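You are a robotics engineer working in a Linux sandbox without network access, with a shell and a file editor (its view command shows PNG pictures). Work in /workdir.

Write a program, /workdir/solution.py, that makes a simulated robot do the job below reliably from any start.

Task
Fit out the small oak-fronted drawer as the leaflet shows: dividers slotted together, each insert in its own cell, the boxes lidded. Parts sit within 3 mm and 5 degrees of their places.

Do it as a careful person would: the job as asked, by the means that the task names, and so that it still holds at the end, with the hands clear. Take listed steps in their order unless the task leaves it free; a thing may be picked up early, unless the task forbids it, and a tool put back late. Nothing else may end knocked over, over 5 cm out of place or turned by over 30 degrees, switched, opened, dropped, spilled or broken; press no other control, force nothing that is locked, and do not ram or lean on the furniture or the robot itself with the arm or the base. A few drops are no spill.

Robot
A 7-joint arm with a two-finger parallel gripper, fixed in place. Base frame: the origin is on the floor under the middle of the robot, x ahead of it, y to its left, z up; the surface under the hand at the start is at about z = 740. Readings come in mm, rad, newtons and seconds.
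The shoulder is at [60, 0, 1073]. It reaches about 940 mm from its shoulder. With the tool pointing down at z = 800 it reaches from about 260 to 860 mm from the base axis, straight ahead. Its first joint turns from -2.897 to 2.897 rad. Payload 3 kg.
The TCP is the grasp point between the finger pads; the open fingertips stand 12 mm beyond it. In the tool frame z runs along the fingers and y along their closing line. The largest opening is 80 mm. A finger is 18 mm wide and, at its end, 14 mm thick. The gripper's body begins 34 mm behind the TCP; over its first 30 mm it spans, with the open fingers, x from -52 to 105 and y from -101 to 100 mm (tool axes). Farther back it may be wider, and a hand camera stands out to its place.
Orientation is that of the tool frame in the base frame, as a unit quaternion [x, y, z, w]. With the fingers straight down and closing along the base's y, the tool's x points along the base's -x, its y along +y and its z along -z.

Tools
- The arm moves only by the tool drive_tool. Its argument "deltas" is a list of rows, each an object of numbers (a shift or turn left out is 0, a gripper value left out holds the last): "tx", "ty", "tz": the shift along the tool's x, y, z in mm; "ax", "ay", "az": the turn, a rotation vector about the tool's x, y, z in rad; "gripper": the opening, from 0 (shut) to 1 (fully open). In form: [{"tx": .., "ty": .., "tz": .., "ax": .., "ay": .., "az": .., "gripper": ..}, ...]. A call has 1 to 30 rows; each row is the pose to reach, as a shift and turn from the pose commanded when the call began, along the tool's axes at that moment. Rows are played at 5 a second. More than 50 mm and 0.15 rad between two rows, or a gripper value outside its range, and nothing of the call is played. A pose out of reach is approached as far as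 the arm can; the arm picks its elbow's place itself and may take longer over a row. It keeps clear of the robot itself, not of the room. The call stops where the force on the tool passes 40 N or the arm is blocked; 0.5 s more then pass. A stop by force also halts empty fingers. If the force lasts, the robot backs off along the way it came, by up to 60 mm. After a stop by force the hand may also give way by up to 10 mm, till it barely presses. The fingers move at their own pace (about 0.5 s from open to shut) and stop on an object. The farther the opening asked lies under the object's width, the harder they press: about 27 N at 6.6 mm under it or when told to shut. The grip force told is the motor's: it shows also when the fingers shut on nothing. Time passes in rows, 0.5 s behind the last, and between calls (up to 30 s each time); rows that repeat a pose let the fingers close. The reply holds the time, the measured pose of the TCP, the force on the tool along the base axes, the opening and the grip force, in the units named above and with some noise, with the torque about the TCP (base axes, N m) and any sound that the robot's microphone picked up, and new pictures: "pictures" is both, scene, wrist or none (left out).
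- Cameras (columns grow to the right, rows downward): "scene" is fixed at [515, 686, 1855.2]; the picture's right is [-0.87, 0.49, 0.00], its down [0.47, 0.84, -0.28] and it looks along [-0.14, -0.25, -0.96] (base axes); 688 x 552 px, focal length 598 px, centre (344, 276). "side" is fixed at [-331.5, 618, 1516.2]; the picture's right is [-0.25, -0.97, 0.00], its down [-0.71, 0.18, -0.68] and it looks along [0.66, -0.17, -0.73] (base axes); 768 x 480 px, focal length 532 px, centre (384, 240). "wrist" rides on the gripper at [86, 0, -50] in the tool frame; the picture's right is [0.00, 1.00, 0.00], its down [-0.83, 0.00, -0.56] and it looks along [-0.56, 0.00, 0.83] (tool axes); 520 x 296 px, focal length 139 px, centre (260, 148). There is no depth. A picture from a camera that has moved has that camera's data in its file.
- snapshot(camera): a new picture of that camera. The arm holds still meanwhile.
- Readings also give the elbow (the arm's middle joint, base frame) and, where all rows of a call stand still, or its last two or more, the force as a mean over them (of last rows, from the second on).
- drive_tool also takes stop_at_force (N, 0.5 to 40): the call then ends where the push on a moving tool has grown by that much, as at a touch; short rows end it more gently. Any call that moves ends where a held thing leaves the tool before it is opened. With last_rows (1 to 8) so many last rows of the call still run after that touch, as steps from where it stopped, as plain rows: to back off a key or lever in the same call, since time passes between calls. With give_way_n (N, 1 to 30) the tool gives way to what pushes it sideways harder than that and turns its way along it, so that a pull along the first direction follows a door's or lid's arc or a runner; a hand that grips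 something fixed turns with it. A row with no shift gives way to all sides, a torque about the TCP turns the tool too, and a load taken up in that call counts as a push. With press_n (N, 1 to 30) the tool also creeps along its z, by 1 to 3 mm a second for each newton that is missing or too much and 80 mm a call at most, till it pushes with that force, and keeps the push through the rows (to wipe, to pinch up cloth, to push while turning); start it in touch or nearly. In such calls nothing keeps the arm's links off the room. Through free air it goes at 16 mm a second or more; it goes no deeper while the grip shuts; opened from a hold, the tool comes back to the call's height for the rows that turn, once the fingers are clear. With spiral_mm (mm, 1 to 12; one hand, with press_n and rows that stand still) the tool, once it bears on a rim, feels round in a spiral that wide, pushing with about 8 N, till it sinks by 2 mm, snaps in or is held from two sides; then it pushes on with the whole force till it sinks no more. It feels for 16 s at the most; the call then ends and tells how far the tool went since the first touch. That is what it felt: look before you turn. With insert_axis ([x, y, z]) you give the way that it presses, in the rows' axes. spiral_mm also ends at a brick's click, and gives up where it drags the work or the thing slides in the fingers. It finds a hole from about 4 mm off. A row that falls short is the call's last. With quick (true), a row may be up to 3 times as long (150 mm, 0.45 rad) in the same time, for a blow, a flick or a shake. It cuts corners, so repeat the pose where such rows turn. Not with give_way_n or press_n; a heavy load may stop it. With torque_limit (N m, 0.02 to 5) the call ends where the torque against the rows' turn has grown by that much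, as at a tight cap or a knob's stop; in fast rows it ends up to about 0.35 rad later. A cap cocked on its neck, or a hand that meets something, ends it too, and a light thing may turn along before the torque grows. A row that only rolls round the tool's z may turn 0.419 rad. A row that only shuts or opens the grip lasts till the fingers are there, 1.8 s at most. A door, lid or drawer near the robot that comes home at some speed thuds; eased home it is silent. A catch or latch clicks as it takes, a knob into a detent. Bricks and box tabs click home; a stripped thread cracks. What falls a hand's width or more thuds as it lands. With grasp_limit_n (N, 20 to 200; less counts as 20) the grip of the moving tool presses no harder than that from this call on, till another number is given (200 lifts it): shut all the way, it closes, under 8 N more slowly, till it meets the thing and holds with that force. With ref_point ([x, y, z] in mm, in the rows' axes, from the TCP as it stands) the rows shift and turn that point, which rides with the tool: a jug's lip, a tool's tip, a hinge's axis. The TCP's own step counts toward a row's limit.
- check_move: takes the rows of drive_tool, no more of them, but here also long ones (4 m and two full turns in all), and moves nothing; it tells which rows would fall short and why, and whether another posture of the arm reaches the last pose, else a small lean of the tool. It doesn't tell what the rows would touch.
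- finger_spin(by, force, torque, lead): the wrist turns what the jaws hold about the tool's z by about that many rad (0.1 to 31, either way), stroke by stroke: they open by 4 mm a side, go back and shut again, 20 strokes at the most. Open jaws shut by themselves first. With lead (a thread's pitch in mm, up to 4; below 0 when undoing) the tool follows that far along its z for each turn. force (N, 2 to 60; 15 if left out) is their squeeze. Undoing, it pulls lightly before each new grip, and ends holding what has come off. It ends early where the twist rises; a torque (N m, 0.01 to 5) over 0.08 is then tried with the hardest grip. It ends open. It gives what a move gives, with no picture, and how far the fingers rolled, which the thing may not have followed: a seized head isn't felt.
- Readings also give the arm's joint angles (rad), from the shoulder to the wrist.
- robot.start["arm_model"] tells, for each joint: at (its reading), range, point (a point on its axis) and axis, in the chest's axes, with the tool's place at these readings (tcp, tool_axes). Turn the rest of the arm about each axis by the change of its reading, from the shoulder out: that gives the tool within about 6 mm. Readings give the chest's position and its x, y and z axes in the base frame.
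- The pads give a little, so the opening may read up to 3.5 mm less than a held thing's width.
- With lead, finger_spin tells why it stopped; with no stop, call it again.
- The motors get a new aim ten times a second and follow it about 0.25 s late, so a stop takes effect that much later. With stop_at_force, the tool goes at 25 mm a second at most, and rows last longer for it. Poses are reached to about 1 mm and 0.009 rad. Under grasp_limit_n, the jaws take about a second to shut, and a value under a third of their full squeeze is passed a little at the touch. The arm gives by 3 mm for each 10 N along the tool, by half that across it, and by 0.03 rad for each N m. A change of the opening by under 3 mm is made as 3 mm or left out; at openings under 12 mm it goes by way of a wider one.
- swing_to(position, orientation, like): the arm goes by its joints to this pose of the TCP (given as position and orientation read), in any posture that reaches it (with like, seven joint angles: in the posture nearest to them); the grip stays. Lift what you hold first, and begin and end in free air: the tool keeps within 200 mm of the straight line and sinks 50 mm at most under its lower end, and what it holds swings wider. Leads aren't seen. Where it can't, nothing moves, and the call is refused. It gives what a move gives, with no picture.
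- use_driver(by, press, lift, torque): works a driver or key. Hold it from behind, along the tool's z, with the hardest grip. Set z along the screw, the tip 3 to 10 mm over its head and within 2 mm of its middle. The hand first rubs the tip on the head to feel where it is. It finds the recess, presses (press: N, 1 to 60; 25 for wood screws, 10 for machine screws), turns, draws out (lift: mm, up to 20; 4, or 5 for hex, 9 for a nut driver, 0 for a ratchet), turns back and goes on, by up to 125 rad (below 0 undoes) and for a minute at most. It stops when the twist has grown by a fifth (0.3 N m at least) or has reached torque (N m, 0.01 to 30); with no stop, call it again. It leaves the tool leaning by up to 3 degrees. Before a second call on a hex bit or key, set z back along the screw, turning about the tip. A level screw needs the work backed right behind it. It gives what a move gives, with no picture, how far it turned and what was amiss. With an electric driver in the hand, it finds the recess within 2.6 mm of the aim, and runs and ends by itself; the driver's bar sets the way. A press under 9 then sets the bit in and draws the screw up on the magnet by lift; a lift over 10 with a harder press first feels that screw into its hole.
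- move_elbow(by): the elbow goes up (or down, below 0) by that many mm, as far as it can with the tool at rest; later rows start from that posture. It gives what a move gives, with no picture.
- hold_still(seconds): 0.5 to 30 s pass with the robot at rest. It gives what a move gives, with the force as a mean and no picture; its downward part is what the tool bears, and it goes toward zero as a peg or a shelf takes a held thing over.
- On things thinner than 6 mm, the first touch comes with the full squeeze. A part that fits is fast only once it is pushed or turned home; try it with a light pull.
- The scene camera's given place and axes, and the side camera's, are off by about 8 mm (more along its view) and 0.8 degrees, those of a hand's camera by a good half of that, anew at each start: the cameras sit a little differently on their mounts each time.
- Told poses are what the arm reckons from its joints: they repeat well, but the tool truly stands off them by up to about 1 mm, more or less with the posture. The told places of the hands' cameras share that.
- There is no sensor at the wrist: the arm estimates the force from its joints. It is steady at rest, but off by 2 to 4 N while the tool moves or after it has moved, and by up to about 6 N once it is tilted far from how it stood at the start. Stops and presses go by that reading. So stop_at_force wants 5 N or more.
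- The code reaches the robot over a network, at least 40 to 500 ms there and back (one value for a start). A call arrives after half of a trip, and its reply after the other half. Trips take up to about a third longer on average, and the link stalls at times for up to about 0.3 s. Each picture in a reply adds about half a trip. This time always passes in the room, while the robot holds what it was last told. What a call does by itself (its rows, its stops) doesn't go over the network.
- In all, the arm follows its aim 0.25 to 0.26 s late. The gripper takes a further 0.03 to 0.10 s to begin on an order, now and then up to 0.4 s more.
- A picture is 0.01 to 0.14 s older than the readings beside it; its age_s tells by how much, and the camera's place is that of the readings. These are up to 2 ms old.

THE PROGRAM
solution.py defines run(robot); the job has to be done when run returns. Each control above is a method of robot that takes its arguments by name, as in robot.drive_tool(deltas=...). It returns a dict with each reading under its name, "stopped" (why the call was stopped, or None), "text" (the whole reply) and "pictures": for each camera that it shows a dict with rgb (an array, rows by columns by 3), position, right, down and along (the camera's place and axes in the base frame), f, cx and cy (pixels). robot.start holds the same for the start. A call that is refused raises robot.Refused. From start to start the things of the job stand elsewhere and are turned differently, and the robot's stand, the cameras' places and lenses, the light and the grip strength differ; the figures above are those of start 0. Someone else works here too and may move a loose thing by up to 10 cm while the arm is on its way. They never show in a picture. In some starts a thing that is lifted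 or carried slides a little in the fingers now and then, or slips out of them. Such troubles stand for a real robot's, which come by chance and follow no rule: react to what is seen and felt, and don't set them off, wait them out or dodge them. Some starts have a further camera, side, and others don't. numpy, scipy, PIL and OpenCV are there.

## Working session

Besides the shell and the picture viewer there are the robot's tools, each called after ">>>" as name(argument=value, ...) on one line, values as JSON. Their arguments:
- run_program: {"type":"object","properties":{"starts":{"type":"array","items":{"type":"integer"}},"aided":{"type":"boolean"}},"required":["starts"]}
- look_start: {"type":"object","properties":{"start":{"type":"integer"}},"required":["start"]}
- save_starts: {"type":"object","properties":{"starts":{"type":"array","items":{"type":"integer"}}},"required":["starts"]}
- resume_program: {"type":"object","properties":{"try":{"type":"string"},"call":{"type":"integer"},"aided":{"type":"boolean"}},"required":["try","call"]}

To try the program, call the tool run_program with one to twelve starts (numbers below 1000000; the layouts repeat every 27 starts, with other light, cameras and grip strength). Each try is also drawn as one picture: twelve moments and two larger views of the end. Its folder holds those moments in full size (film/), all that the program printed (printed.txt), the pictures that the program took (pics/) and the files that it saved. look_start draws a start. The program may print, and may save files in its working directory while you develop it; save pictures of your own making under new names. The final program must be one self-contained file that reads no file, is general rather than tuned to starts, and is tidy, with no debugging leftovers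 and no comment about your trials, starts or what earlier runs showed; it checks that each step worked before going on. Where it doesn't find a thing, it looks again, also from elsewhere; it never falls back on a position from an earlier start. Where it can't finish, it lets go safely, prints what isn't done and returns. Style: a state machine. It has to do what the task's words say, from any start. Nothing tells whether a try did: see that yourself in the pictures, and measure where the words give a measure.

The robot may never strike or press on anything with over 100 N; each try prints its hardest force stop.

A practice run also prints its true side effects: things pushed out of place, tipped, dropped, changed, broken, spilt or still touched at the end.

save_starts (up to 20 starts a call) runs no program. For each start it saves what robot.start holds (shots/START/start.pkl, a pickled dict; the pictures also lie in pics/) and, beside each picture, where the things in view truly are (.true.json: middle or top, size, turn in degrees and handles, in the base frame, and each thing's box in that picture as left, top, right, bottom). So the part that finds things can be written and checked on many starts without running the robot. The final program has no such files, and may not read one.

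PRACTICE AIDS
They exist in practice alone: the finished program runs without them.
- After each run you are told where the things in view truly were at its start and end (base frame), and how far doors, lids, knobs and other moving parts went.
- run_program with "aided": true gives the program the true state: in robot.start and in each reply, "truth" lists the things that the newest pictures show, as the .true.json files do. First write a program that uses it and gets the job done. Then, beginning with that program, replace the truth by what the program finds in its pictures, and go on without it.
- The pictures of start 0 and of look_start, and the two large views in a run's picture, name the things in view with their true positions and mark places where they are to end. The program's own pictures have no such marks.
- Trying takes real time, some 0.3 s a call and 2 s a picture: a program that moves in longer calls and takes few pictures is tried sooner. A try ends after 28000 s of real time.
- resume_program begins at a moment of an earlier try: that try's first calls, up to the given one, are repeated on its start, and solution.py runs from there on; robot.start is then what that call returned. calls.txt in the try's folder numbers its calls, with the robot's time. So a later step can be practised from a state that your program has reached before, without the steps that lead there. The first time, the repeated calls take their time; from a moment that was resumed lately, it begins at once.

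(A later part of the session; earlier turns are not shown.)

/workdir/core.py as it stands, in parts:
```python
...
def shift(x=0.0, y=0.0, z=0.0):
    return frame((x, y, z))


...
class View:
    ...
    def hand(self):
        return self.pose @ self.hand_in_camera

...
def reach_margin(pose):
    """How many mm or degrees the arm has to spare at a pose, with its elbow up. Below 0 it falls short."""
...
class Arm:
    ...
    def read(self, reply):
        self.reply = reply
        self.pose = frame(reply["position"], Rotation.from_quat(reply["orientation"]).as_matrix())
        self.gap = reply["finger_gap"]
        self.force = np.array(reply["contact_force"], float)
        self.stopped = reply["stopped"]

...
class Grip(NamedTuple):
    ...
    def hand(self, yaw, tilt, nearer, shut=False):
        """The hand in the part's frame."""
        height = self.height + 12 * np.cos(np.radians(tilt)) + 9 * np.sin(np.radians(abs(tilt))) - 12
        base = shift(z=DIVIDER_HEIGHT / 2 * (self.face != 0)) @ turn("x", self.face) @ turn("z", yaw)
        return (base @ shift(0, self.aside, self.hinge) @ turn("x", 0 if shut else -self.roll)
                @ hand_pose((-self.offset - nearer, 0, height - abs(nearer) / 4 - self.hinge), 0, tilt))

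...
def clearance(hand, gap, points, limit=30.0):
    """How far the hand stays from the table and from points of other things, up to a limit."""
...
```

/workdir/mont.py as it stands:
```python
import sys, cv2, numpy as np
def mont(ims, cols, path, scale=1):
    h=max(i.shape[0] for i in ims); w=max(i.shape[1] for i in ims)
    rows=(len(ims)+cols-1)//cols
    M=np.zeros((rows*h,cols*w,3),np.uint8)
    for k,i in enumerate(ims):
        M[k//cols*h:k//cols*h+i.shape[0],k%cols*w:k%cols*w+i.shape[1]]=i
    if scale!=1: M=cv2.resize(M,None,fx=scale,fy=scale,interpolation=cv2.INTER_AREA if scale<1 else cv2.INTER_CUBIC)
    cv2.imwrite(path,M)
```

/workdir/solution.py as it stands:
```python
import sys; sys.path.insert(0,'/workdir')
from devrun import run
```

```bash
cd /workdir && cp final.py solution.py; grep -v "pic\|^lower\|approach \|^push\|in hand\|^sight" runs/028_start204/dbg.txt | awk '/CAUGHT short divider 0 16.67/{f=1} f' | cut -c1-170 | sed -n 7,52p; echo; grep -v "pic\|^sight\|STATE" runs/028_start202/dbg.txt | awk '/plan cup at \(99/{f=1} f' | cut -c1-200 | head -40
```

```text
turned 0.87 [  0.52  -0.01  -4.38   0.46 -15.94  -0.51]
STATE withdraw 270.7 call 97
CAUGHT short divider 1 7.0
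STATE level 273.2 call 98
LEVEL 1.42 [2.6 1.  2.7]
STATE measure 283.4 call 104
STATE thread 285.4 call 105
turned 0.58 [  0.86  -0.04  -4.36  -3.26 -17.2    0.89]
STATE withdraw 303.1 call 115
CAUGHT short divider 2 6.86
STATE level 305.6 call 116
LEVEL 2.29 [0.4 3.2 2.9]
STATE measure 316.4 call 122
!! call 123 stopped in row 6: the held thing left the tool; the commanded pose is now the measured one [] [544.0, 308.9, 886.6] 0.0
STATE recover 318.3 call 123
SLIP short divider [ 297.51 -346.81  105.44] [ 65.91 -43.51 111.86]
STATE search 321.3 call 125
  dump 18
sits short divider at (66, 0) 5 False 0.15 [  0.59   0.36   0.11 -13.98] 0.6 60.93 [ -9.5   7.6  33.5 192.9 275.6 -16.7]
SEARCH 5 0.6 [577.12 346.9  800.36] lean 19.27 [62.24 -4.13 60.36]
STATE choose 339.1 call 130
plan short divider at (66, 0) [570.61 345.83 781.48] FALLEN  [28.0, 0.0, 3.4] lean 19.27 (10.03263003498627, 0.0, 0) 0.0 margin 88.72
STATE grasp 357.6 call 131
grasp 0.33 [ -0.07   0.84   1.41 -38.56  -7.92  -1.55]
gap 7.0 [ 3.5 -1.9  3.4] 31.8
STATE carry 365.2 call 135
STATE measure 369.3 call 137
STATE level 369.3 call 137
LEVEL -0.28 [1.2 0.3 1.7]
STATE measure 380.1 call 143
STATE thread 382.3 call 144
turned 1.29 [-0.95  0.15 -1.04 -1.87 -9.58  2.05]
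thread -0.34 [ 0.08  0.2   0.59  3.42 -5.86 -2.1 ] 12.32
STATE seat 394.9 call 151
insert 24.83 drop 6.0 [1.4 0.8 3.3] 5.3
STATE withdraw 398.5 call 153
CAUGHT short divider 0 27.17
STATE level 401.4 call 154
LEVEL 1.54 [2.3 0.3 4. ]
STATE measure 411.6 call 160
STATE thread 413.6 call 161
turned 1.08 [ -0.52   0.1   -4.03  -0.95 -13.94  -0.26]
STATE withdraw 426.3 call 167
CAUGHT short divider 1 7.87
STATE level 428.7 call 168
LEVEL 2.18 [1.3 3.  5.5]

plan cup at (99, 66) [930.47 234.32 740.  ]   [80.0, 330.0, 13.9] lean 46.0 (0.0, 0.0, 0.0) 0.0 margin 4.31
approach cup True 0.67 0.52 [ 0.24  0.02  0.    0.    0.   59.19]
grasp 0.68 [-0.69 -0.03  0.63 -1.09 -5.87 -3.52]
gap 56.3 [ 1.9 -0.1 -3.5] 40.1
in hand 1 0.56 [  -0.54    0.      0.79    0.94 -165.55    0.03]
lower 52.92 [ 1.7  0.4 -0.6] stopped in row 4: the force on the tool 
lower 52.92 [ 1.1 -0.4  0.5] stopped in row 2: the force on the tool 
insert 52.92 drop 3.0 [ 1.1 -0.4  0.5] 56.3
CAUGHT cup 0 2.08
in hand 3 0.6 [-0.06 -0.1  -0.18  1.84  0.09  0.02]
lower 53.3 [0.6 0.6 0.3] stopped in row 4: the force on the tool 
lower 53.3 [2.2 0.  0.2] stopped in row 2: the force on the tool 
insert 53.3 drop 3.0 [2.2 0.  0.2] 56.3
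CAUGHT cup 1 1.7
in hand 3 0.59 [-0.01  0.03 -0.01  1.86  0.13 -0.01]
lower 53.11 [ 1.7 -0.4 -0.2] stopped in row 4: the force on the tool 
lower 53.11 [ 1.7  0.4 -0.9] stopped in row 2: the force on the tool 
insert 53.11 drop 3.0 [ 1.7  0.4 -0.9] 56.3
CAUGHT cup 2 1.89
in hand 3 0.6 [-0.04 -0.05  0.14  1.86  0.22  0.01]
lower 52.83 [ 2.6 -0.6 -1.5] stopped in row 4: the force on the tool 
lower 52.73 [ 1.8  0.2 -0.1] stopped in row 2: the force on the tool 
insert 52.73 drop 3.0 [ 1.8  0.2 -0.1] 56.3
CAUGHT cup 3 2.27
in hand 3 0.61 [ 0.03 -0.05  0.1   1.77  0.41  0.01]
lower 53.57 [ 1.8 -0.5 -0.6] stopped in row 4: the force on the tool 
lower 53.47 [ 1.9  1.4 -0.9] stopped in row 2: the force on the tool 
insert 53.47 drop 3.0 [ 1.9  1.4 -0.9] 56.3
CAUGHT cup 4 1.53
route 2 15.1
in hand 3 0.61 [ 0.04  0.01 -0.03  1.43  0.16  0.  ]
lower 52.65 [ 1.3 -0.5 -2.5] stopped in row 4: the force on the tool 
lower 52.55 [ 2.1  1.7 -0.2] stopped in row 2: the force on the tool 
insert 52.55 drop 3.0 [ 2.1  1.7 -0.2] 56.3
CAUGHT cup 5 2.45
plan cup at (99, 66) [930.84 234.01 739.51]   [80.0, 330.0, 14.3] lean 46.0 (0.0, 0.0, 0.0) 0.0 margin 4.86
approach cup True 0.57 0.52 [12.93 -1.56  0.    0.    0.    0.97]
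NO PLAN cup at (99, 66)
survey 5 [('cu', 0.67, 945.0, 236.0)]
NO PLAN cup at (99, 66)
```

>>> run_program(starts=[1001,1002])

```text
start 1001: the program ran to its end; ended at 696 s after 262 calls; force stops 1, the hardest at 40 N; side effects: none; picture: runs/029_start1001/film.png
truly, at the start (base frame, mm): long divider middle [108.0, 599.0, 766.0], turned 45.0 degrees; long divider middle [197.0, 510.0, 766.0], turned 45.0 degrees; short divider middle [78.0, 629.0, 766.0], turned 45.0 degrees; short divider middle [138.0, 569.0, 766.0], turned 45.0 degrees; short divider middle [168.0, 540.0, 766.0], turned 45.0 degrees; walnut box middle [525.0, 222.0, 768.0], turned -47.0 degrees; walnut lid middle [423.0, 90.0, 754.0], turned -108.0 degrees; walnut box middle [631.0, 129.0, 768.0], turned -9.0 degrees; walnut lid middle [535.0, -53.0, 754.0], turned -151.0 degrees; walnut box middle [753.0, 316.0, 768.0], turned -165.0 degrees; walnut lid middle [686.0, -6.0, 754.0], turned 97.0 degrees; steel brush cup middle [625.0, 304.0, 783.0], turned -63.0 degrees; cherry lipstick block middle [501.0, 133.0, 774.0], turned -40.0 degrees; steel brush cup middle [824.0, 61.0, 783.0], turned 25.0 degrees; cherry lipstick block middle [481.0, 15.0, 774.0], turned -56.0 degrees; black ring stand middle [560.0, 78.0, 776.0], turned -44.0 degrees
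truly, at the end (base frame, mm): long divider middle [336.0, 337.0, 768.0], turned 134.0 degrees; long divider middle [383.0, 383.0, 768.0], turned 134.0 degrees; short divider middle [406.0, 313.0, 768.0], turned 44.0 degrees; short divider middle [314.0, 407.0, 768.0], turned -136.0 degrees; short divider middle [360.0, 360.0, 768.0], turned -136.0 degrees; walnut box middle [338.0, 383.0, 776.0], turned 44.0 degrees; walnut lid middle [336.0, 290.0, 811.0], turned -135.0 degrees; walnut box middle [336.0, 290.0, 776.0], turned -46.0 degrees; walnut lid middle [338.0, 382.0, 811.0], turned -46.0 degrees; walnut box middle [429.0, 288.0, 776.0], turned -46.0 degrees; walnut lid middle [428.0, 287.0, 811.0], turned 134.0 degrees; steel brush cup middle [338.0, 476.0, 791.0], turned -45.0 degrees; cherry lipstick block middle [384.0, 429.0, 782.0], turned -45.0 degrees; steel brush cup middle [476.0, 335.0, 791.0], turned 65.0 degrees; cherry lipstick block middle [430.0, 382.0, 782.0], turned -46.0 degrees; black ring stand middle [244.0, 384.0, 784.0], turned 44.0 degrees
Placed the long divider at (0, -33).
Placed the long divider at (0, 33).
Placed the short divider at (66, 0).
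Placed the short divider at (0, 0).
Placed the short divider at (-66, 0).
Placed the box at (33, -66).
Placed the box at (99, 0).
Placed the box at (-33, 0).
Placed the lid at (33, -66).
Placed the lid at (99, 0).
Placed the lid at (-33, 0).
Placed the stand at (-99, -66).
Placed the block at (-33, 66).
Placed the block at (33, 66).
Placed the cup at (-99, 66).
Placed the cup at (99, 66).
The drawer is fitted out.

start 1002: the program ran to its end; ended at 687 s after 272 calls; force stops 0; side effects: none; picture: runs/029_start1002/film.png
truly, at the start (base frame, mm): long divider middle [179.0, 670.0, 766.0], turned 45.0 degrees; long divider middle [268.0, 581.0, 766.0], turned 45.0 degrees; short divider middle [149.0, 699.0, 766.0], turned 45.0 degrees; short divider middle [209.0, 640.0, 766.0], turned 45.0 degrees; short divider middle [238.0, 610.0, 766.0], turned 45.0 degrees; walnut box middle [778.0, 456.0, 768.0], turned 102.0 degrees; walnut lid middle [478.0, 172.0, 754.0], turned -45.0 degrees; walnut box middle [714.0, 214.0, 768.0], turned -30.0 degrees; walnut lid middle [527.0, 110.0, 754.0], turned 144.0 degrees; walnut box middle [855.0, 107.0, 768.0], turned 103.0 degrees; walnut lid middle [596.0, 54.0, 754.0], turned -61.0 degrees; steel brush cup middle [627.0, 310.0, 783.0], turned 99.0 degrees; cherry lipstick block middle [587.0, 195.0, 774.0], turned -24.0 degrees; steel brush cup middle [814.0, 238.0, 783.0], turned -46.0 degrees; cherry lipstick block middle [720.0, -8.0, 774.0], turned -33.0 degrees; black ring stand middle [663.0, 113.0, 776.0], turned 141.0 degrees
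truly, at the end (base frame, mm): long divider middle [409.0, 408.0, 768.0], turned 135.0 degrees; long divider middle [456.0, 455.0, 768.0], turned 135.0 degrees; short divider middle [479.0, 384.0, 768.0], turned 45.0 degrees; short divider middle [386.0, 478.0, 768.0], turned -135.0 degrees; short divider middle [432.0, 431.0, 768.0], turned -135.0 degrees; walnut box middle [410.0, 455.0, 776.0], turned -135.0 degrees; walnut lid middle [408.0, 361.0, 811.0], turned -44.0 degrees; walnut box middle [408.0, 361.0, 776.0], turned -135.0 degrees; walnut lid middle [410.0, 455.0, 811.0], turned -135.0 degrees; walnut box middle [502.0, 360.0, 776.0], turned -135.0 degrees; walnut lid middle [502.0, 360.0, 811.0], turned -45.0 degrees; steel brush cup middle [410.0, 548.0, 791.0], turned 133.0 degrees; cherry lipstick block middle [457.0, 502.0, 782.0], turned 45.0 degrees; steel brush cup middle [550.0, 407.0, 791.0], turned -12.0 degrees; cherry lipstick block middle [503.0, 454.0, 782.0], turned 45.0 degrees; black ring stand middle [317.0, 455.0, 784.0], turned -135.0 degrees
Placed the long divider at (0, -33).
Placed the long divider at (0, 33).
Placed the short divider at (66, 0).
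Placed the short divider at (0, 0).
Placed the short divider at (-66, 0).
Placed the box at (33, -66).
Placed the box at (99, 0).
Placed the box at (-33, 0).
Placed the lid at (33, -66).
Placed the lid at (99, 0).
Placed the lid at (-33, 0).
Placed the stand at (-99, -66).
Placed the block at (-33, 66).
Placed the block at (33, 66).
Placed the cup at (-99, 66).
Placed the cup at (99, 66).
The drawer is fitted out.
```

```bash
cd /workdir; grep -v "pic\|^lower\|approach " runs/028_start204/dbg.txt | awk '/CAUGHT short divider 1 7.87/{f=1} f' | grep "CAUGHT\|LEVEL\|!!\|turned\|^thread\|insert\|sight\|MOVED" | cut -c1-150 | head -30; grep -n "force" runs/029_start1001/calls.txt | head -5; head -5 runs/029_start1001/calls.txt | cut -c1-200
```

```text
CAUGHT short divider 1 7.87
LEVEL 2.18 [1.3 3.  5.5]
sight 0.56 [-1.6  0.3  0.3  1.1  1.9  0.7]
turned 0.52 [ -0.09  -0.03  -3.74  -3.76 -10.63   1.84]
CAUGHT short divider 2 7.96
LEVEL 2.0 [2.6 2.4 6.1]
sight 0.55 [-1.6  0.4  0.3  0.1  2.8 -2.3]
turned 0.42 [-0.02 -0.31 -4.97  0.47 -9.09 -1.25]
CAUGHT short divider 3 7.43
LEVEL 2.6 [1.8 1.4 5.7]
sight 0.57 [-2.   0.4  0.2  0.2  3.5 -2.2]
turned 0.21 [  0.23   0.33  -2.46  -0.58 -11.59   0.04]
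thread -2.26 [  1.7   -0.11   3.64   1.75 -14.19  -0.18] 34.04
CAUGHT short divider 4 13.53
LEVEL 2.15 [1.1 3.  3.1]
sight 0.59 [-1.7  0.3  0.4 -0.1  3.  -1.6]
turned 0.99 [-0.84  0.34 -1.18  1.07 -4.1   2.04]
thread 0.96 [-0.12  0.11  0.3  -0.3  -2.23 -2.06] 8.15
insert 11.27 drop 6.0 [2.2 1.3 1.9] 5.3
CAUGHT short divider 5 40.73
DRAWER MOVED 0.65 [-1.04 -1.13 -0.    0.    0.   -5.31]
sight 0.59 [-0.3 -0.2  0.2 -0.4  1.5  0.5]
turned 0.96 [-0.74 -0.   -0.83  3.64 -2.56  1.91]
thread -0.01 [-0.25 -0.2  -0.12 -2.24  1.04  0.46] 0.45
insert 17.09 drop 0.0 [-0.6  2.5  2.3] 5.3
CAUGHT short divider 0 40.91
LEVEL 0.78 [ 1.9  1.7 -0.4]
sight 0.6 [-0.1  0.1  0.1  0.2  2.6  0.5]
turned 1.55 [ -0.06  -0.08  -4.32   0.39 -18.87   1.87]
CAUGHT short divider 1 7.05
1 7.9 s drive_tool
2 13.4 s drive_tool
3 17.7 s drive_tool
4 20.3 s drive_tool
5 24.6 s drive_tool
```

```bash
cd /workdir && cat > t56.py <<'E'
import glob,re,sys
for f in sorted(glob.glob(sys.argv[1]+'/dbg.txt')):
    s=None; n=0
    for l in open(f):
        w=l.replace('[',' ').replace(']',' ').split()
        if l.startswith('plan '): kind=w[1][:2]+' %2.0f'%float(l.split('lean ')[1].split()[0])
        if l.startswith('in hand') and s is None and len(w)==10: hand='tip%4.0f sl%5.1f v%2.0f'%(float(w[8]),float(w[3]),float(w[2]))
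        if l.startswith('STATE thread'): s=f.split('/')[1][9:]+' '+kind+' '+hand+' |'; first=1
        elif s is not None:
            if l.startswith('push'): s+=(' @%s'%w[1] if first else '')+' %.1f'%float(w[2]); first=0
            elif l.startswith('turned'): s+=' | T %.1f y%.1f z%.1f r%.0f'%(float(w[1]),float(w[3]),float(w[4]),float(w[6]))
            elif l.startswith('thread'): s+=' | a%.1f z%.1f r%.0f t%.0f'%(float(w[1]),float(w[4]),float(w[6]),float(w[8]))
            elif l.startswith('insert'): s+=' | I %.1f'%float(w[1])
            elif l.startswith('CAUGHT') or l.startswith('STATE check') or l.startswith('SLIP'):
                n+=1
                if n<9 and (l[0]!='S' or len(sys.argv)>2): print(s,'CAUGHT %s %.0f'%(w[3],float(w[4])) if l[0]=='C' else 'ok')
                s=None
E
python3 t56.py 'runs/028_*' all | cut -c1-150
```

```text
200 lo  0 tip  11 sl  0.3 v 6 | @1.5 0.6 1.5 | T 1.6 y0.0 z-0.7 r-6 | a0.4 z0.6 r-3 t8 | I 0.4 ok
200 lo  0 tip  16 sl  0.4 v 6 | @1.5 0.5 1.6 | T 1.2 y-0.2 z-0.1 r-6 | a0.7 z-0.2 r-7 t-18 | I -0.3 ok
200 sh 10 tip -31 sl  0.0 v 0 | @1.5 0.7 1.6 | T 0.9 y-0.3 z-0.8 r-1 | a1.0 z0.0 r1 t15 | I 0.1 ok
200 sh  0 tip -13 sl  0.1 v 0 | @1.5 0.9 1.8 | T 1.8 y0.2 z0.2 r0 | a0.2 z-0.2 r0 t-4 | I -0.1 ok
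200 sh  0 tip -10 sl -0.0 v 1 | @1.5 0.5 1.5 | T 1.4 y0.3 z-0.3 r-4 | a0.6 z0.3 r-4 t-5 | I 0.5 ok
201 lo  0 tip   6 sl  0.2 v 7 | @1.5 2.5 | T 2.1 y-1.0 z-7.3 r-15 CAUGHT 0 3
201 lo  0 tip   7 sl  0.5 v 7 | @-1.5 0.9 2.0 | T -0.3 y0.0 z-0.5 r-6 | a-0.8 z1.5 r-11 t-81 CAUGHT 1 16
201 lo  0 tip  10 sl  0.3 v 6 | @-1.5 1.4 | T -0.9 y-0.9 z-1.3 r-13 | a-1.2 z1.8 r-13 t-83 CAUGHT 2 15
201 lo  0 tip  17 sl  0.6 v 6 | @-1.5 1.4 | T 0.9 y-0.7 z-3.5 r-14 CAUGHT 3 8
201 lo  0 tip   7 sl  0.3 v 6 | @-1.5 0.0 0.1 -0.2 0.4 1.4 | T 1.0 y0.4 z0.3 r-2 | a0.9 z0.2 r3 t-9 | I -0.6 ok
201 lo  0 tip   8 sl  0.2 v 6 | @1.5 0.2 1.2 | T 1.1 y0.2 z-0.0 r-1 | a0.8 z-0.4 r-5 t-6 | I 0.1 ok
201 sh  0 tip -24 sl -0.4 v 8 | @1.5 0.3 1.3 | T 1.1 y-0.4 z0.5 r-7 | a0.9 z-0.1 r-3 t-4 | I 0.1 ok
201 sh  0 tip -17 sl -1.2 v 7 | @1.5 -0.0 0.4 1.3 | T 1.4 y0.1 z0.1 r-4 | a1.6 z0.5 r-0 t-11 | I 0.4 ok
202 lo  0 tip   3 sl  0.1 v 5 | @1.5 -0.0 0.6 1.7 | T 1.4 y0.2 z-0.5 r-5 | a1.6 z-0.5 r-5 t-1 | I -0.2 ok
202 lo  0 tip   3 sl  0.1 v 7 | @1.5 3.8 | T 0.0 y0.0 z0.0 r0 CAUGHT 0 3
202 lo  0 tip  -3 sl -0.1 v 6 | @-1.5 -0.6 -0.5 -0.9 -0.8 0.0 1.0 2.0 | T 1.6 y-0.1 z0.8 r0 | a2.4 z-1.8 r0 t3 | I 0.2 ok
202 sh 10 tip -28 sl  0.1 v 0 | @1.5 1.2 | T 0.9 y-0.3 z-1.0 r-2 | a0.0 z0.7 r-0 t18 | I 0.1 ok
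202 sh 10 tip -32 sl  0.0 v 0 | @1.5 0.9 2.0 | T 1.9 y-0.0 z-1.7 r-7 | a0.1 z0.5 r-4 t17 | I 0.4 ok
202 sh  0 tip  -9 sl -0.0 v 0 | @1.5 0.3 0.6 1.6 | T 1.4 y0.1 z-0.3 r-5 | a1.5 z0.4 r-1 t0 | I -0.1 ok
203 lo  0 tip   5 sl  0.1 v 6 | @1.5 0.2 1.1 2.4 | T 1.5 y-0.1 z-0.2 r-0 | a1.4 z-0.1 r-2 t-7 | I -0.4 ok
203 lo  0 tip   2 sl  0.1 v 7 | @1.5 0.5 1.5 | T 1.1 y0.6 z-0.0 r-4 | a0.8 z-0.2 r-3 t-4 | I 0.5 ok
203 sh  0 tip  -6 sl -0.0 v 8 | @1.5 0.6 1.1 1.9 | T 1.2 y0.4 z0.2 r-6 | a1.7 z-0.0 r-6 t2 | I 0.3 ok
203 sh  0 tip  -3 sl -0.0 v 3 | @1.5 0.6 1.6 | T 1.6 y-0.1 z-0.4 r-3 | a0.4 z0.1 r-1 t-1 | I -0.2 ok
203 sh  0 tip  -1 sl -0.0 v 2 | @1.5 0.7 1.8 | T 1.3 y-0.2 z0.1 r1 | a0.6 z0.2 r1 t0 | I -0.1 ok
204 lo  0 tip   1 sl -0.1 v 6 | @1.5 0.6 1.4 | T 1.2 y-0.8 z-0.2 r-4 | a0.7 z-0.6 r-4 t-1 | I -0.6 ok
204 lo  0 tip   3 sl  0.1 v 6 | @1.5 0.5 1.1 | T 0.4 y-0.4 z-3.6 r-11 CAUGHT 0 8
204 lo  0 tip   2 sl  0.0 v 5 | @-1.5 0.6 0.2 0.4 0.7 0.7 1.6 | T 1.4 y0.2 z-0.5 r-1 | a1.5 z-0.3 r2 t0 | I 0.5 ok
204 sh 10 tip -37 sl  0.0 v 7 | @1.5 0.1 1.0 1.4 | T 1.0 y0.1 z-0.8 r-6 | a2.0 z0.3 r-2 t32 CAUGHT 0 17
204 sh 10 tip -37 sl  0.1 v 7 | @-1.5 2.0 | T 0.9 y-0.0 z-4.4 r-16 CAUGHT 1 7
204 sh 10 tip -35 sl  0.6 v 7 | @-1.5 0.3 -0.2 -0.2 0.3 1.4 | T 0.6 y-0.0 z-4.4 r-17 CAUGHT 2 7
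204 sh 19 tip -22 sl  0.0 v 8 | @1.5 1.3 | T 1.3 y0.1 z-1.0 r-10 | a-0.3 z0.6 r-6 t12 | I 24.8 CAUGHT 0 27
204 sh 19 tip -32 sl  0.1 v 5 | @-1.5 1.8 | T 1.1 y0.1 z-4.0 r-14 CAUGHT 1 8
205 lo 64 tip   7 sl  0.8 v 7 | @1.5 0.1 1.1 | T 0.9 y-0.2 z-0.3 r-3 | a1.1 z0.5 r3 t17 | I -0.0 ok
205 lo  0 tip   3 sl  0.1 v 7 | @1.5 0.3 1.3 | T 0.7 y-0.2 z0.0 r-2 | a1.2 z0.3 r-4 t-24 | I 0.1 ok
205 sh 10 tip  -4 sl  0.0 v 8 | @1.5 0.7 1.7 | T 1.4 y0.0 z-1.5 r-7 | a0.6 z0.7 r-5 t-9 | I -0.2 ok
205 sh 10 tip  -5 sl  0.0 v 8 | @1.5 0.7 1.4 | T 1.4 y-0.5 z-1.4 r-8 | a0.6 z0.1 r0 t-4 | I -0.2 ok
205 sh 10 tip  -4 sl  0.0 v 8 | @1.5 0.1 1.2 | T 1.5 y-0.1 z-1.1 r-8 | a0.5 z-0.4 r-4 t-0 | I -0.3 ok
206 lo  0 tip  19 sl  0.9 v 1 | @1.5 0.7 1.7 | T 1.2 y-0.4 z-0.2 r-2 | a0.7 z0.0 r-2 t-6 | I 0.1 ok
206 lo  0 tip   1 sl  0.1 v 5 | @1.5 0.5 0.9 2.0 | T 1.7 y-0.1 z0.8 r0 | a1.3 z-0.5 r0 t-1 | I -0.3 ok
206 sh  0 tip  -0 sl -0.1 v 3 | @1.5 0.7 0.7 1.6 | T 1.4 y-0.1 z0.4 r-2 | a1.6 z-0.5 r2 t-8 | I 0.4 ok
206 sh  0 tip  -9 sl  0.0 v 0 | @1.5 -0.1 0.4 1.5 | T 1.4 y0.1 z-0.1 r-5 | a1.5 z0.4 r-2 t-0 | I -0.9 ok
206 sh  0 tip  -2 sl  0.0 v 0 | @1.5 -0.3 0.6 1.6 | T 1.4 y0.3 z-0.2 r-4 | a1.5 z0.3 r-4 t-11 | I -0.2 ok
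207 lo  0 tip  20 sl  0.6 v 7 | @1.5 0.5 1.2 | T 1.1 y-0.5 z-0.7 r-6 | a0.9 z0.0 r-5 t-18 | I 0.5 ok
207 lo  0 tip  12 sl  0.3 v 7 | @1.5 0.1 1.0 2.1 | T 1.5 y-0.3 z-0.0 r1 | a1.4 z0.1 r1 t-4 | I -0.9 ok
207 sh 10 tip -23 sl  0.0 v 4 | @1.5 1.1 | T 1.2 y0.1 z0.1 r-1 | a-0.2 z0.3 r-1 t40 CAUGHT 0 17
207 sh 10 tip -30 sl -0.3 v 2 | @-1.5 0.4 0.4 0.6 1.4 | T 1.4 y-0.1 z-0.8 r-3 | a-0.5 z0.3 r0 t28 | I -0.2 ok
207 sh  0 tip -17 sl  0.0 v 5 | @1.5 0.8 0.4 0.9 2.1 | T 1.5 y0.1 z0.2 r-3 | a2.4 z0.3 r1 t2 | I -0.1 ok
207 sh  0 tip -20 sl -0.0 v 1 | @1.5 -0.4 0.4 1.4 | T 1.6 y0.1 z0.2 r-7 | a1.4 z-0.5 r-5 t12 | I 0.1 ok
208 lo  0 tip   1 sl  0.0 v 5 | @1.5 2.6 | T 0.1 y-0.2 z-0.5 r-4 | a0.8 z0.0 r-6 t54 CAUGHT 0 17
208 lo  0 tip  -0 sl -0.1 v 5 | @-1.5 0.3 0.2 0.2 0.6 1.5 | T 1.4 y0.4 z-0.9 r-4 | a0.6 z-0.1 r-3 t1 | I -0.5 ok
208 lo  0 tip   4 sl  0.1 v 6 | @1.5 0.6 1.7 | T 1.4 y0.4 z-0.1 r-1 | a0.5 z-0.1 r-1 t-2 | I -1.0 ok
208 sh  0 tip  40 sl -0.0 v 2 | CAUGHT 0 -1
208 sh  0 tip  32 sl -0.5 v 1 | @-1.5 1.5 | T 0.6 y-0.2 z-3.6 r-12 CAUGHT 1 6
208 sh  0 tip  36 sl  0.5 v 2 | @-1.5 1.4 | T 0.5 y-0.1 z-3.5 r-6 CAUGHT 2 7
208 sh  0 tip  37 sl -0.3 v 1 | @-1.5 0.2 0.0 0.1 0.2 1.1 1.9 | T 1.8 y0.1 z0.1 r-2 | a1.1 z0.1 r2 t-4 | I -0.0 ok
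208 sh  0 tip  34 sl -0.1 v 7 | @1.5 0.4 1.4 | T 1.4 y-0.3 z-0.3 r-5 | a0.5 z0.0 r-5 t5 | I -0.1 ok
209 lo  0 tip   5 sl  0.2 v 6 | @1.5 0.5 1.5 | T 1.4 y-0.4 z-0.5 r-3 | a0.5 z-0.5 r-3 t-4 | I -0.2 ok
209 lo  0 tip   4 sl  0.0 v 5 | @1.5 0.5 1.4 | T 1.2 y-0.1 z-0.1 r0 | a0.8 z-0.0 r-1 t-4 | I 0.8 ok
209 sh 10 tip -24 sl  0.0 v 3 | @1.5 1.1 2.1 | T 1.4 y0.5 z-0.2 r-5 | a0.5 z-0.4 r-2 t11 | I 0.2 ok
209 sh  0 tip -25 sl  0.0 v 1 | @1.5 1.6 | T -0.3 y0.0 z-7.0 r-9 CAUGHT 0 3
209 sh  0 tip -25 sl  0.1 v 0 | @-1.5 0.4 1.3 | T 0.6 y-0.1 z-4.1 r-14 CAUGHT 1 6
209 sh  0 tip -24 sl  0.0 v 0 | @-1.5 -0.0 0.8 1.7 | T 1.0 y-0.3 z-3.7 r-11 CAUGHT 2 6
209 sh  0 tip -28 sl  1.5 v 1 | @-1.5 0.2 0.2 -0.0 0.2 0.6 1.6 | T 1.4 y-0.0 z0.3 r-2 | a1.6 z-0.3 r2 t15 | I 0.0 ok
209 sh  0 tip -30 sl  0.1 v 0 | @1.5 0.2 0.6 1.5 | T 1.5 y-0.4 z0.2 r-5 | a1.5 z-0.0 r-3 t19 | I 0.5 ok
210 lo  0 tip   3 sl  0.1 v 5 | @1.5 -0.1 0.7 1.5 | T 0.5 y-0.2 z-0.4 r2 | a2.4 z-0.5 r3 t-11 | I 6.2 ok
210 lo 19 tip   3 sl -0.1 v 4 | @1.5 0.6 1.5 | T 1.1 y-0.3 z-0.1 r-1 | a0.9 z-0.5 r1 t-0 | I 0.1 ok
210 lo  0 tip   2 sl  0.1 v 5 | @1.5 0.5 1.4 | T 0.8 y0.4 z0.8 r-1 | a1.2 z-0.1 r1 t-19 | I -0.3 ok
210 sh 10 tip  -1 sl  0.0 v 8 | @1.5 0.8 1.9 | T 1.3 y0.3 z-1.0 r-2 | a0.6 z1.0 r0 t-20 | I -0.0 ok
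210 sh 10 tip  -5 sl  0.0 v 8 | @1.5 0.5 1.5 | T 1.5 y0.1 z-1.0 r-4 | a0.5 z-0.0 r-4 t-18 | I 0.1 ok
210 sh 10 tip  -7 sl  0.0 v 5 | @1.5 0.4 1.5 | T 1.4 y0.1 z-1.3 r-4 | a0.6 z-0.1 r-2 t-6 | I 0.1 ok
211 lo  0 tip   0 sl -0.1 v 6 | @1.5 -0.3 0.6 1.6 | T 1.5 y-0.3 z-0.5 r-1 | a1.4 z-0.2 r-3 t2 | I -0.1 ok
211 lo  0 tip   6 sl  0.2 v 7 | @1.5 -0.1 0.6 1.6 | T 1.5 y-0.1 z0.0 r2 | a1.4 z0.3 r1 t-5 | I -0.3 ok
211 sh  0 tip  -3 sl  0.1 v 0 | @1.5 -0.9 0.1 1.1 0.8 1.1 1.2 | T 0.5 y-0.3 z-0.7 r-4 | a5.5 z0.6 r-4 t-2 | I 0.3 ok
211 sh  0 tip   0 sl -0.0 v 1 | @1.5 -0.4 0.6 1.6 | T 0.7 y-0.2 z-0.2 r-2 | a2.3 z-0.1 r-3 t-3 | I 0.4 ok
211 sh  0 tip  -1 sl -0.0 v 2 | @1.5 0.1 0.4 1.4 | T 0.8 y0.2 z-0.2 r-4 | a2.1 z-0.2 r-3 t-1 | I 0.1 ok
```

```bash
cd /workdir && grep -v "^lower\|STATE" runs/028_start211/dbg.txt | awk '/plan cup at \(99/{f=1} f' | cut -c1-170 | head -19;  grep -v "^lower\|STATE" runs/028_start211/dbg.txt | awk '/SLIP stand/{f=1} f' | cut -c1-170 | head -22; grep -h "plan cup" runs/028_*/dbg.txt runs/020_*/dbg.txt | awk '{for(i=1;i<=NF;i++) if($i=="lean") printf "%.0f ",$(i+1)}'; cat > t57.py <<'E'
from dev import *
for tilt in (30,38,46,50,54,-46,-54,-60,-68):
    for d in range(960,800,-1):
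        h=shift(60+d,0,740)@Grip(75,58,15).hand(0 if tilt>0 else 180,tilt,0)
        if min(reach_margin(h),reach_margin(shift(z=100)@h))>0: break
    print(tilt,d,round(clearance(h,80,np.zeros((0,3)))),end=' | ')
E
echo; python3 t57.py
```

```text
plan cup at (99, 66) [737.39 442.85 740.  ]   [80.0, 90.0, 2.5] lean 10.0 (0.0, 0.0, 0.0) 0.0 margin 28.52
approach cup True 0.48 0.72 [-0.02  0.27  0.    0.    0.   -0.02]
  pic 90
refind []
  pic 91
grasp 0.54 [-0.01  0.16 -0.26 -2.16 -1.86  0.25]
gap 56.7 [-2.3  0.4  0. ] 30.8
in hand 1 0.28 [ 0.01  0.03  0.17 -4.01  0.23  0.01]
  pic 92
sight 0.63 [ 0.1 -0.8 -0.4  1.1  1.5 -0.9]
insert 18.84 drop 1.5 [-1.   0.  -0.9] 56.1
CAUGHT cup 0 37.66
in hand 3 0.26 [ 0.05  0.03 -0.1   2.35  6.39  0.01]
  pic 93
sight 0.67 [ 0.1 -0.6  0.   0.7  3.   0.2] [ 0.3 -1.1 -0.5 -0.7  1.3 -0.9] [ 0.1 -0.8 -0.2  1.   2.3 -0. ]
  pic 94
insert 18.5 drop 1.5 [-1.3 -2.8  0. ] 56.1
CAUGHT cup 1 38.0
in hand 3 0.26 [-0.33 -0.12 -0.37  5.75 -1.83 -0.03]
SLIP stand [-16.44  26.6  113.07] [ 405.58 -171.62  112.35]
  dump 54
sits stand at (-99, -66) 5 False 0.1 [0. 0. 0. 0.] 0.7 272.76 [  530.5  -126.8    -8.    -40.7   -31.6 -2855.2]
  pic 55
  pic 56
  pic 57
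  pic 58
SEARCH 5 0.7 [537.58  63.3  775.96] lean 2.05 [ 432.62 -192.02   35.96]
plan stand at (-99, -66) [536.3   63.26 739.98]   [37.0, 270.0, 0.3] lean 0.0 (0.0, 0.0, 0.0) 0.0 margin 144.26
approach stand True 0.55 0.56 [0.1  3.35 0.   0.   0.   5.41]
  pic 59
refind []
  pic 60
grasp 0.51 [ 2.54 -0.76  0.69 -4.01 -0.29 -2.65]
  pic 61
grasp 0.51 [ 0.81  0.23 -0.22 -3.58 -0.33 -2.56]
gap 14.4 [-1.5 -0.5 -2.3] 31.0
in hand 1 0.42 [ 0.5  -1.83  0.48 -4.64 -1.07  2.13]
  pic 62
sight 0.68 [-0.8 -0.1 -0.7 -0.6  4.8  1.5]
insert 54.77 drop 3.0 [-1.9 -0.2  0.3] 14.4
CAUGHT stand 0 0.23
0 0 0 10 0 46 46 0 0 30 38 0 0 0 0 10 38 10 38 0 20 0 10 20 0 38 0 38 38 0 46 30 38 0 0 
30 884 30 | 38 896 30 | 46 903 30 | 50 904 26 | 54 904 18 | -46 903 30 | -54 904 30 | -60 900 30 | -68 890 30 | 
```

```bash
cd /workdir && rm -f v/a.png; python3 - <<'E'
import glob,cv2
from mont import mont
ims=[]
for d,n in (('211',91),('211',92),('211',61),('211',62)):
    f=glob.glob(f'runs/028_start{d}/ov{n:03d}_*')[0]; ims.append(cv2.imread(f)[:,260:780])
import re
t=open('runs/028_start202/dbg.txt').read(); t=t[t.index('plan cup at (99'):]; ns=re.findall(r'pic (\d+)',t)[:2]
for n in ns: ims.append(cv2.imread(glob.glob(f'runs/028_start202/ov{int(n):03d}_*')[0])[:,260:780])
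mont(ims,3,'v/a.png',0.85)
E
```

```text
(no output)
```

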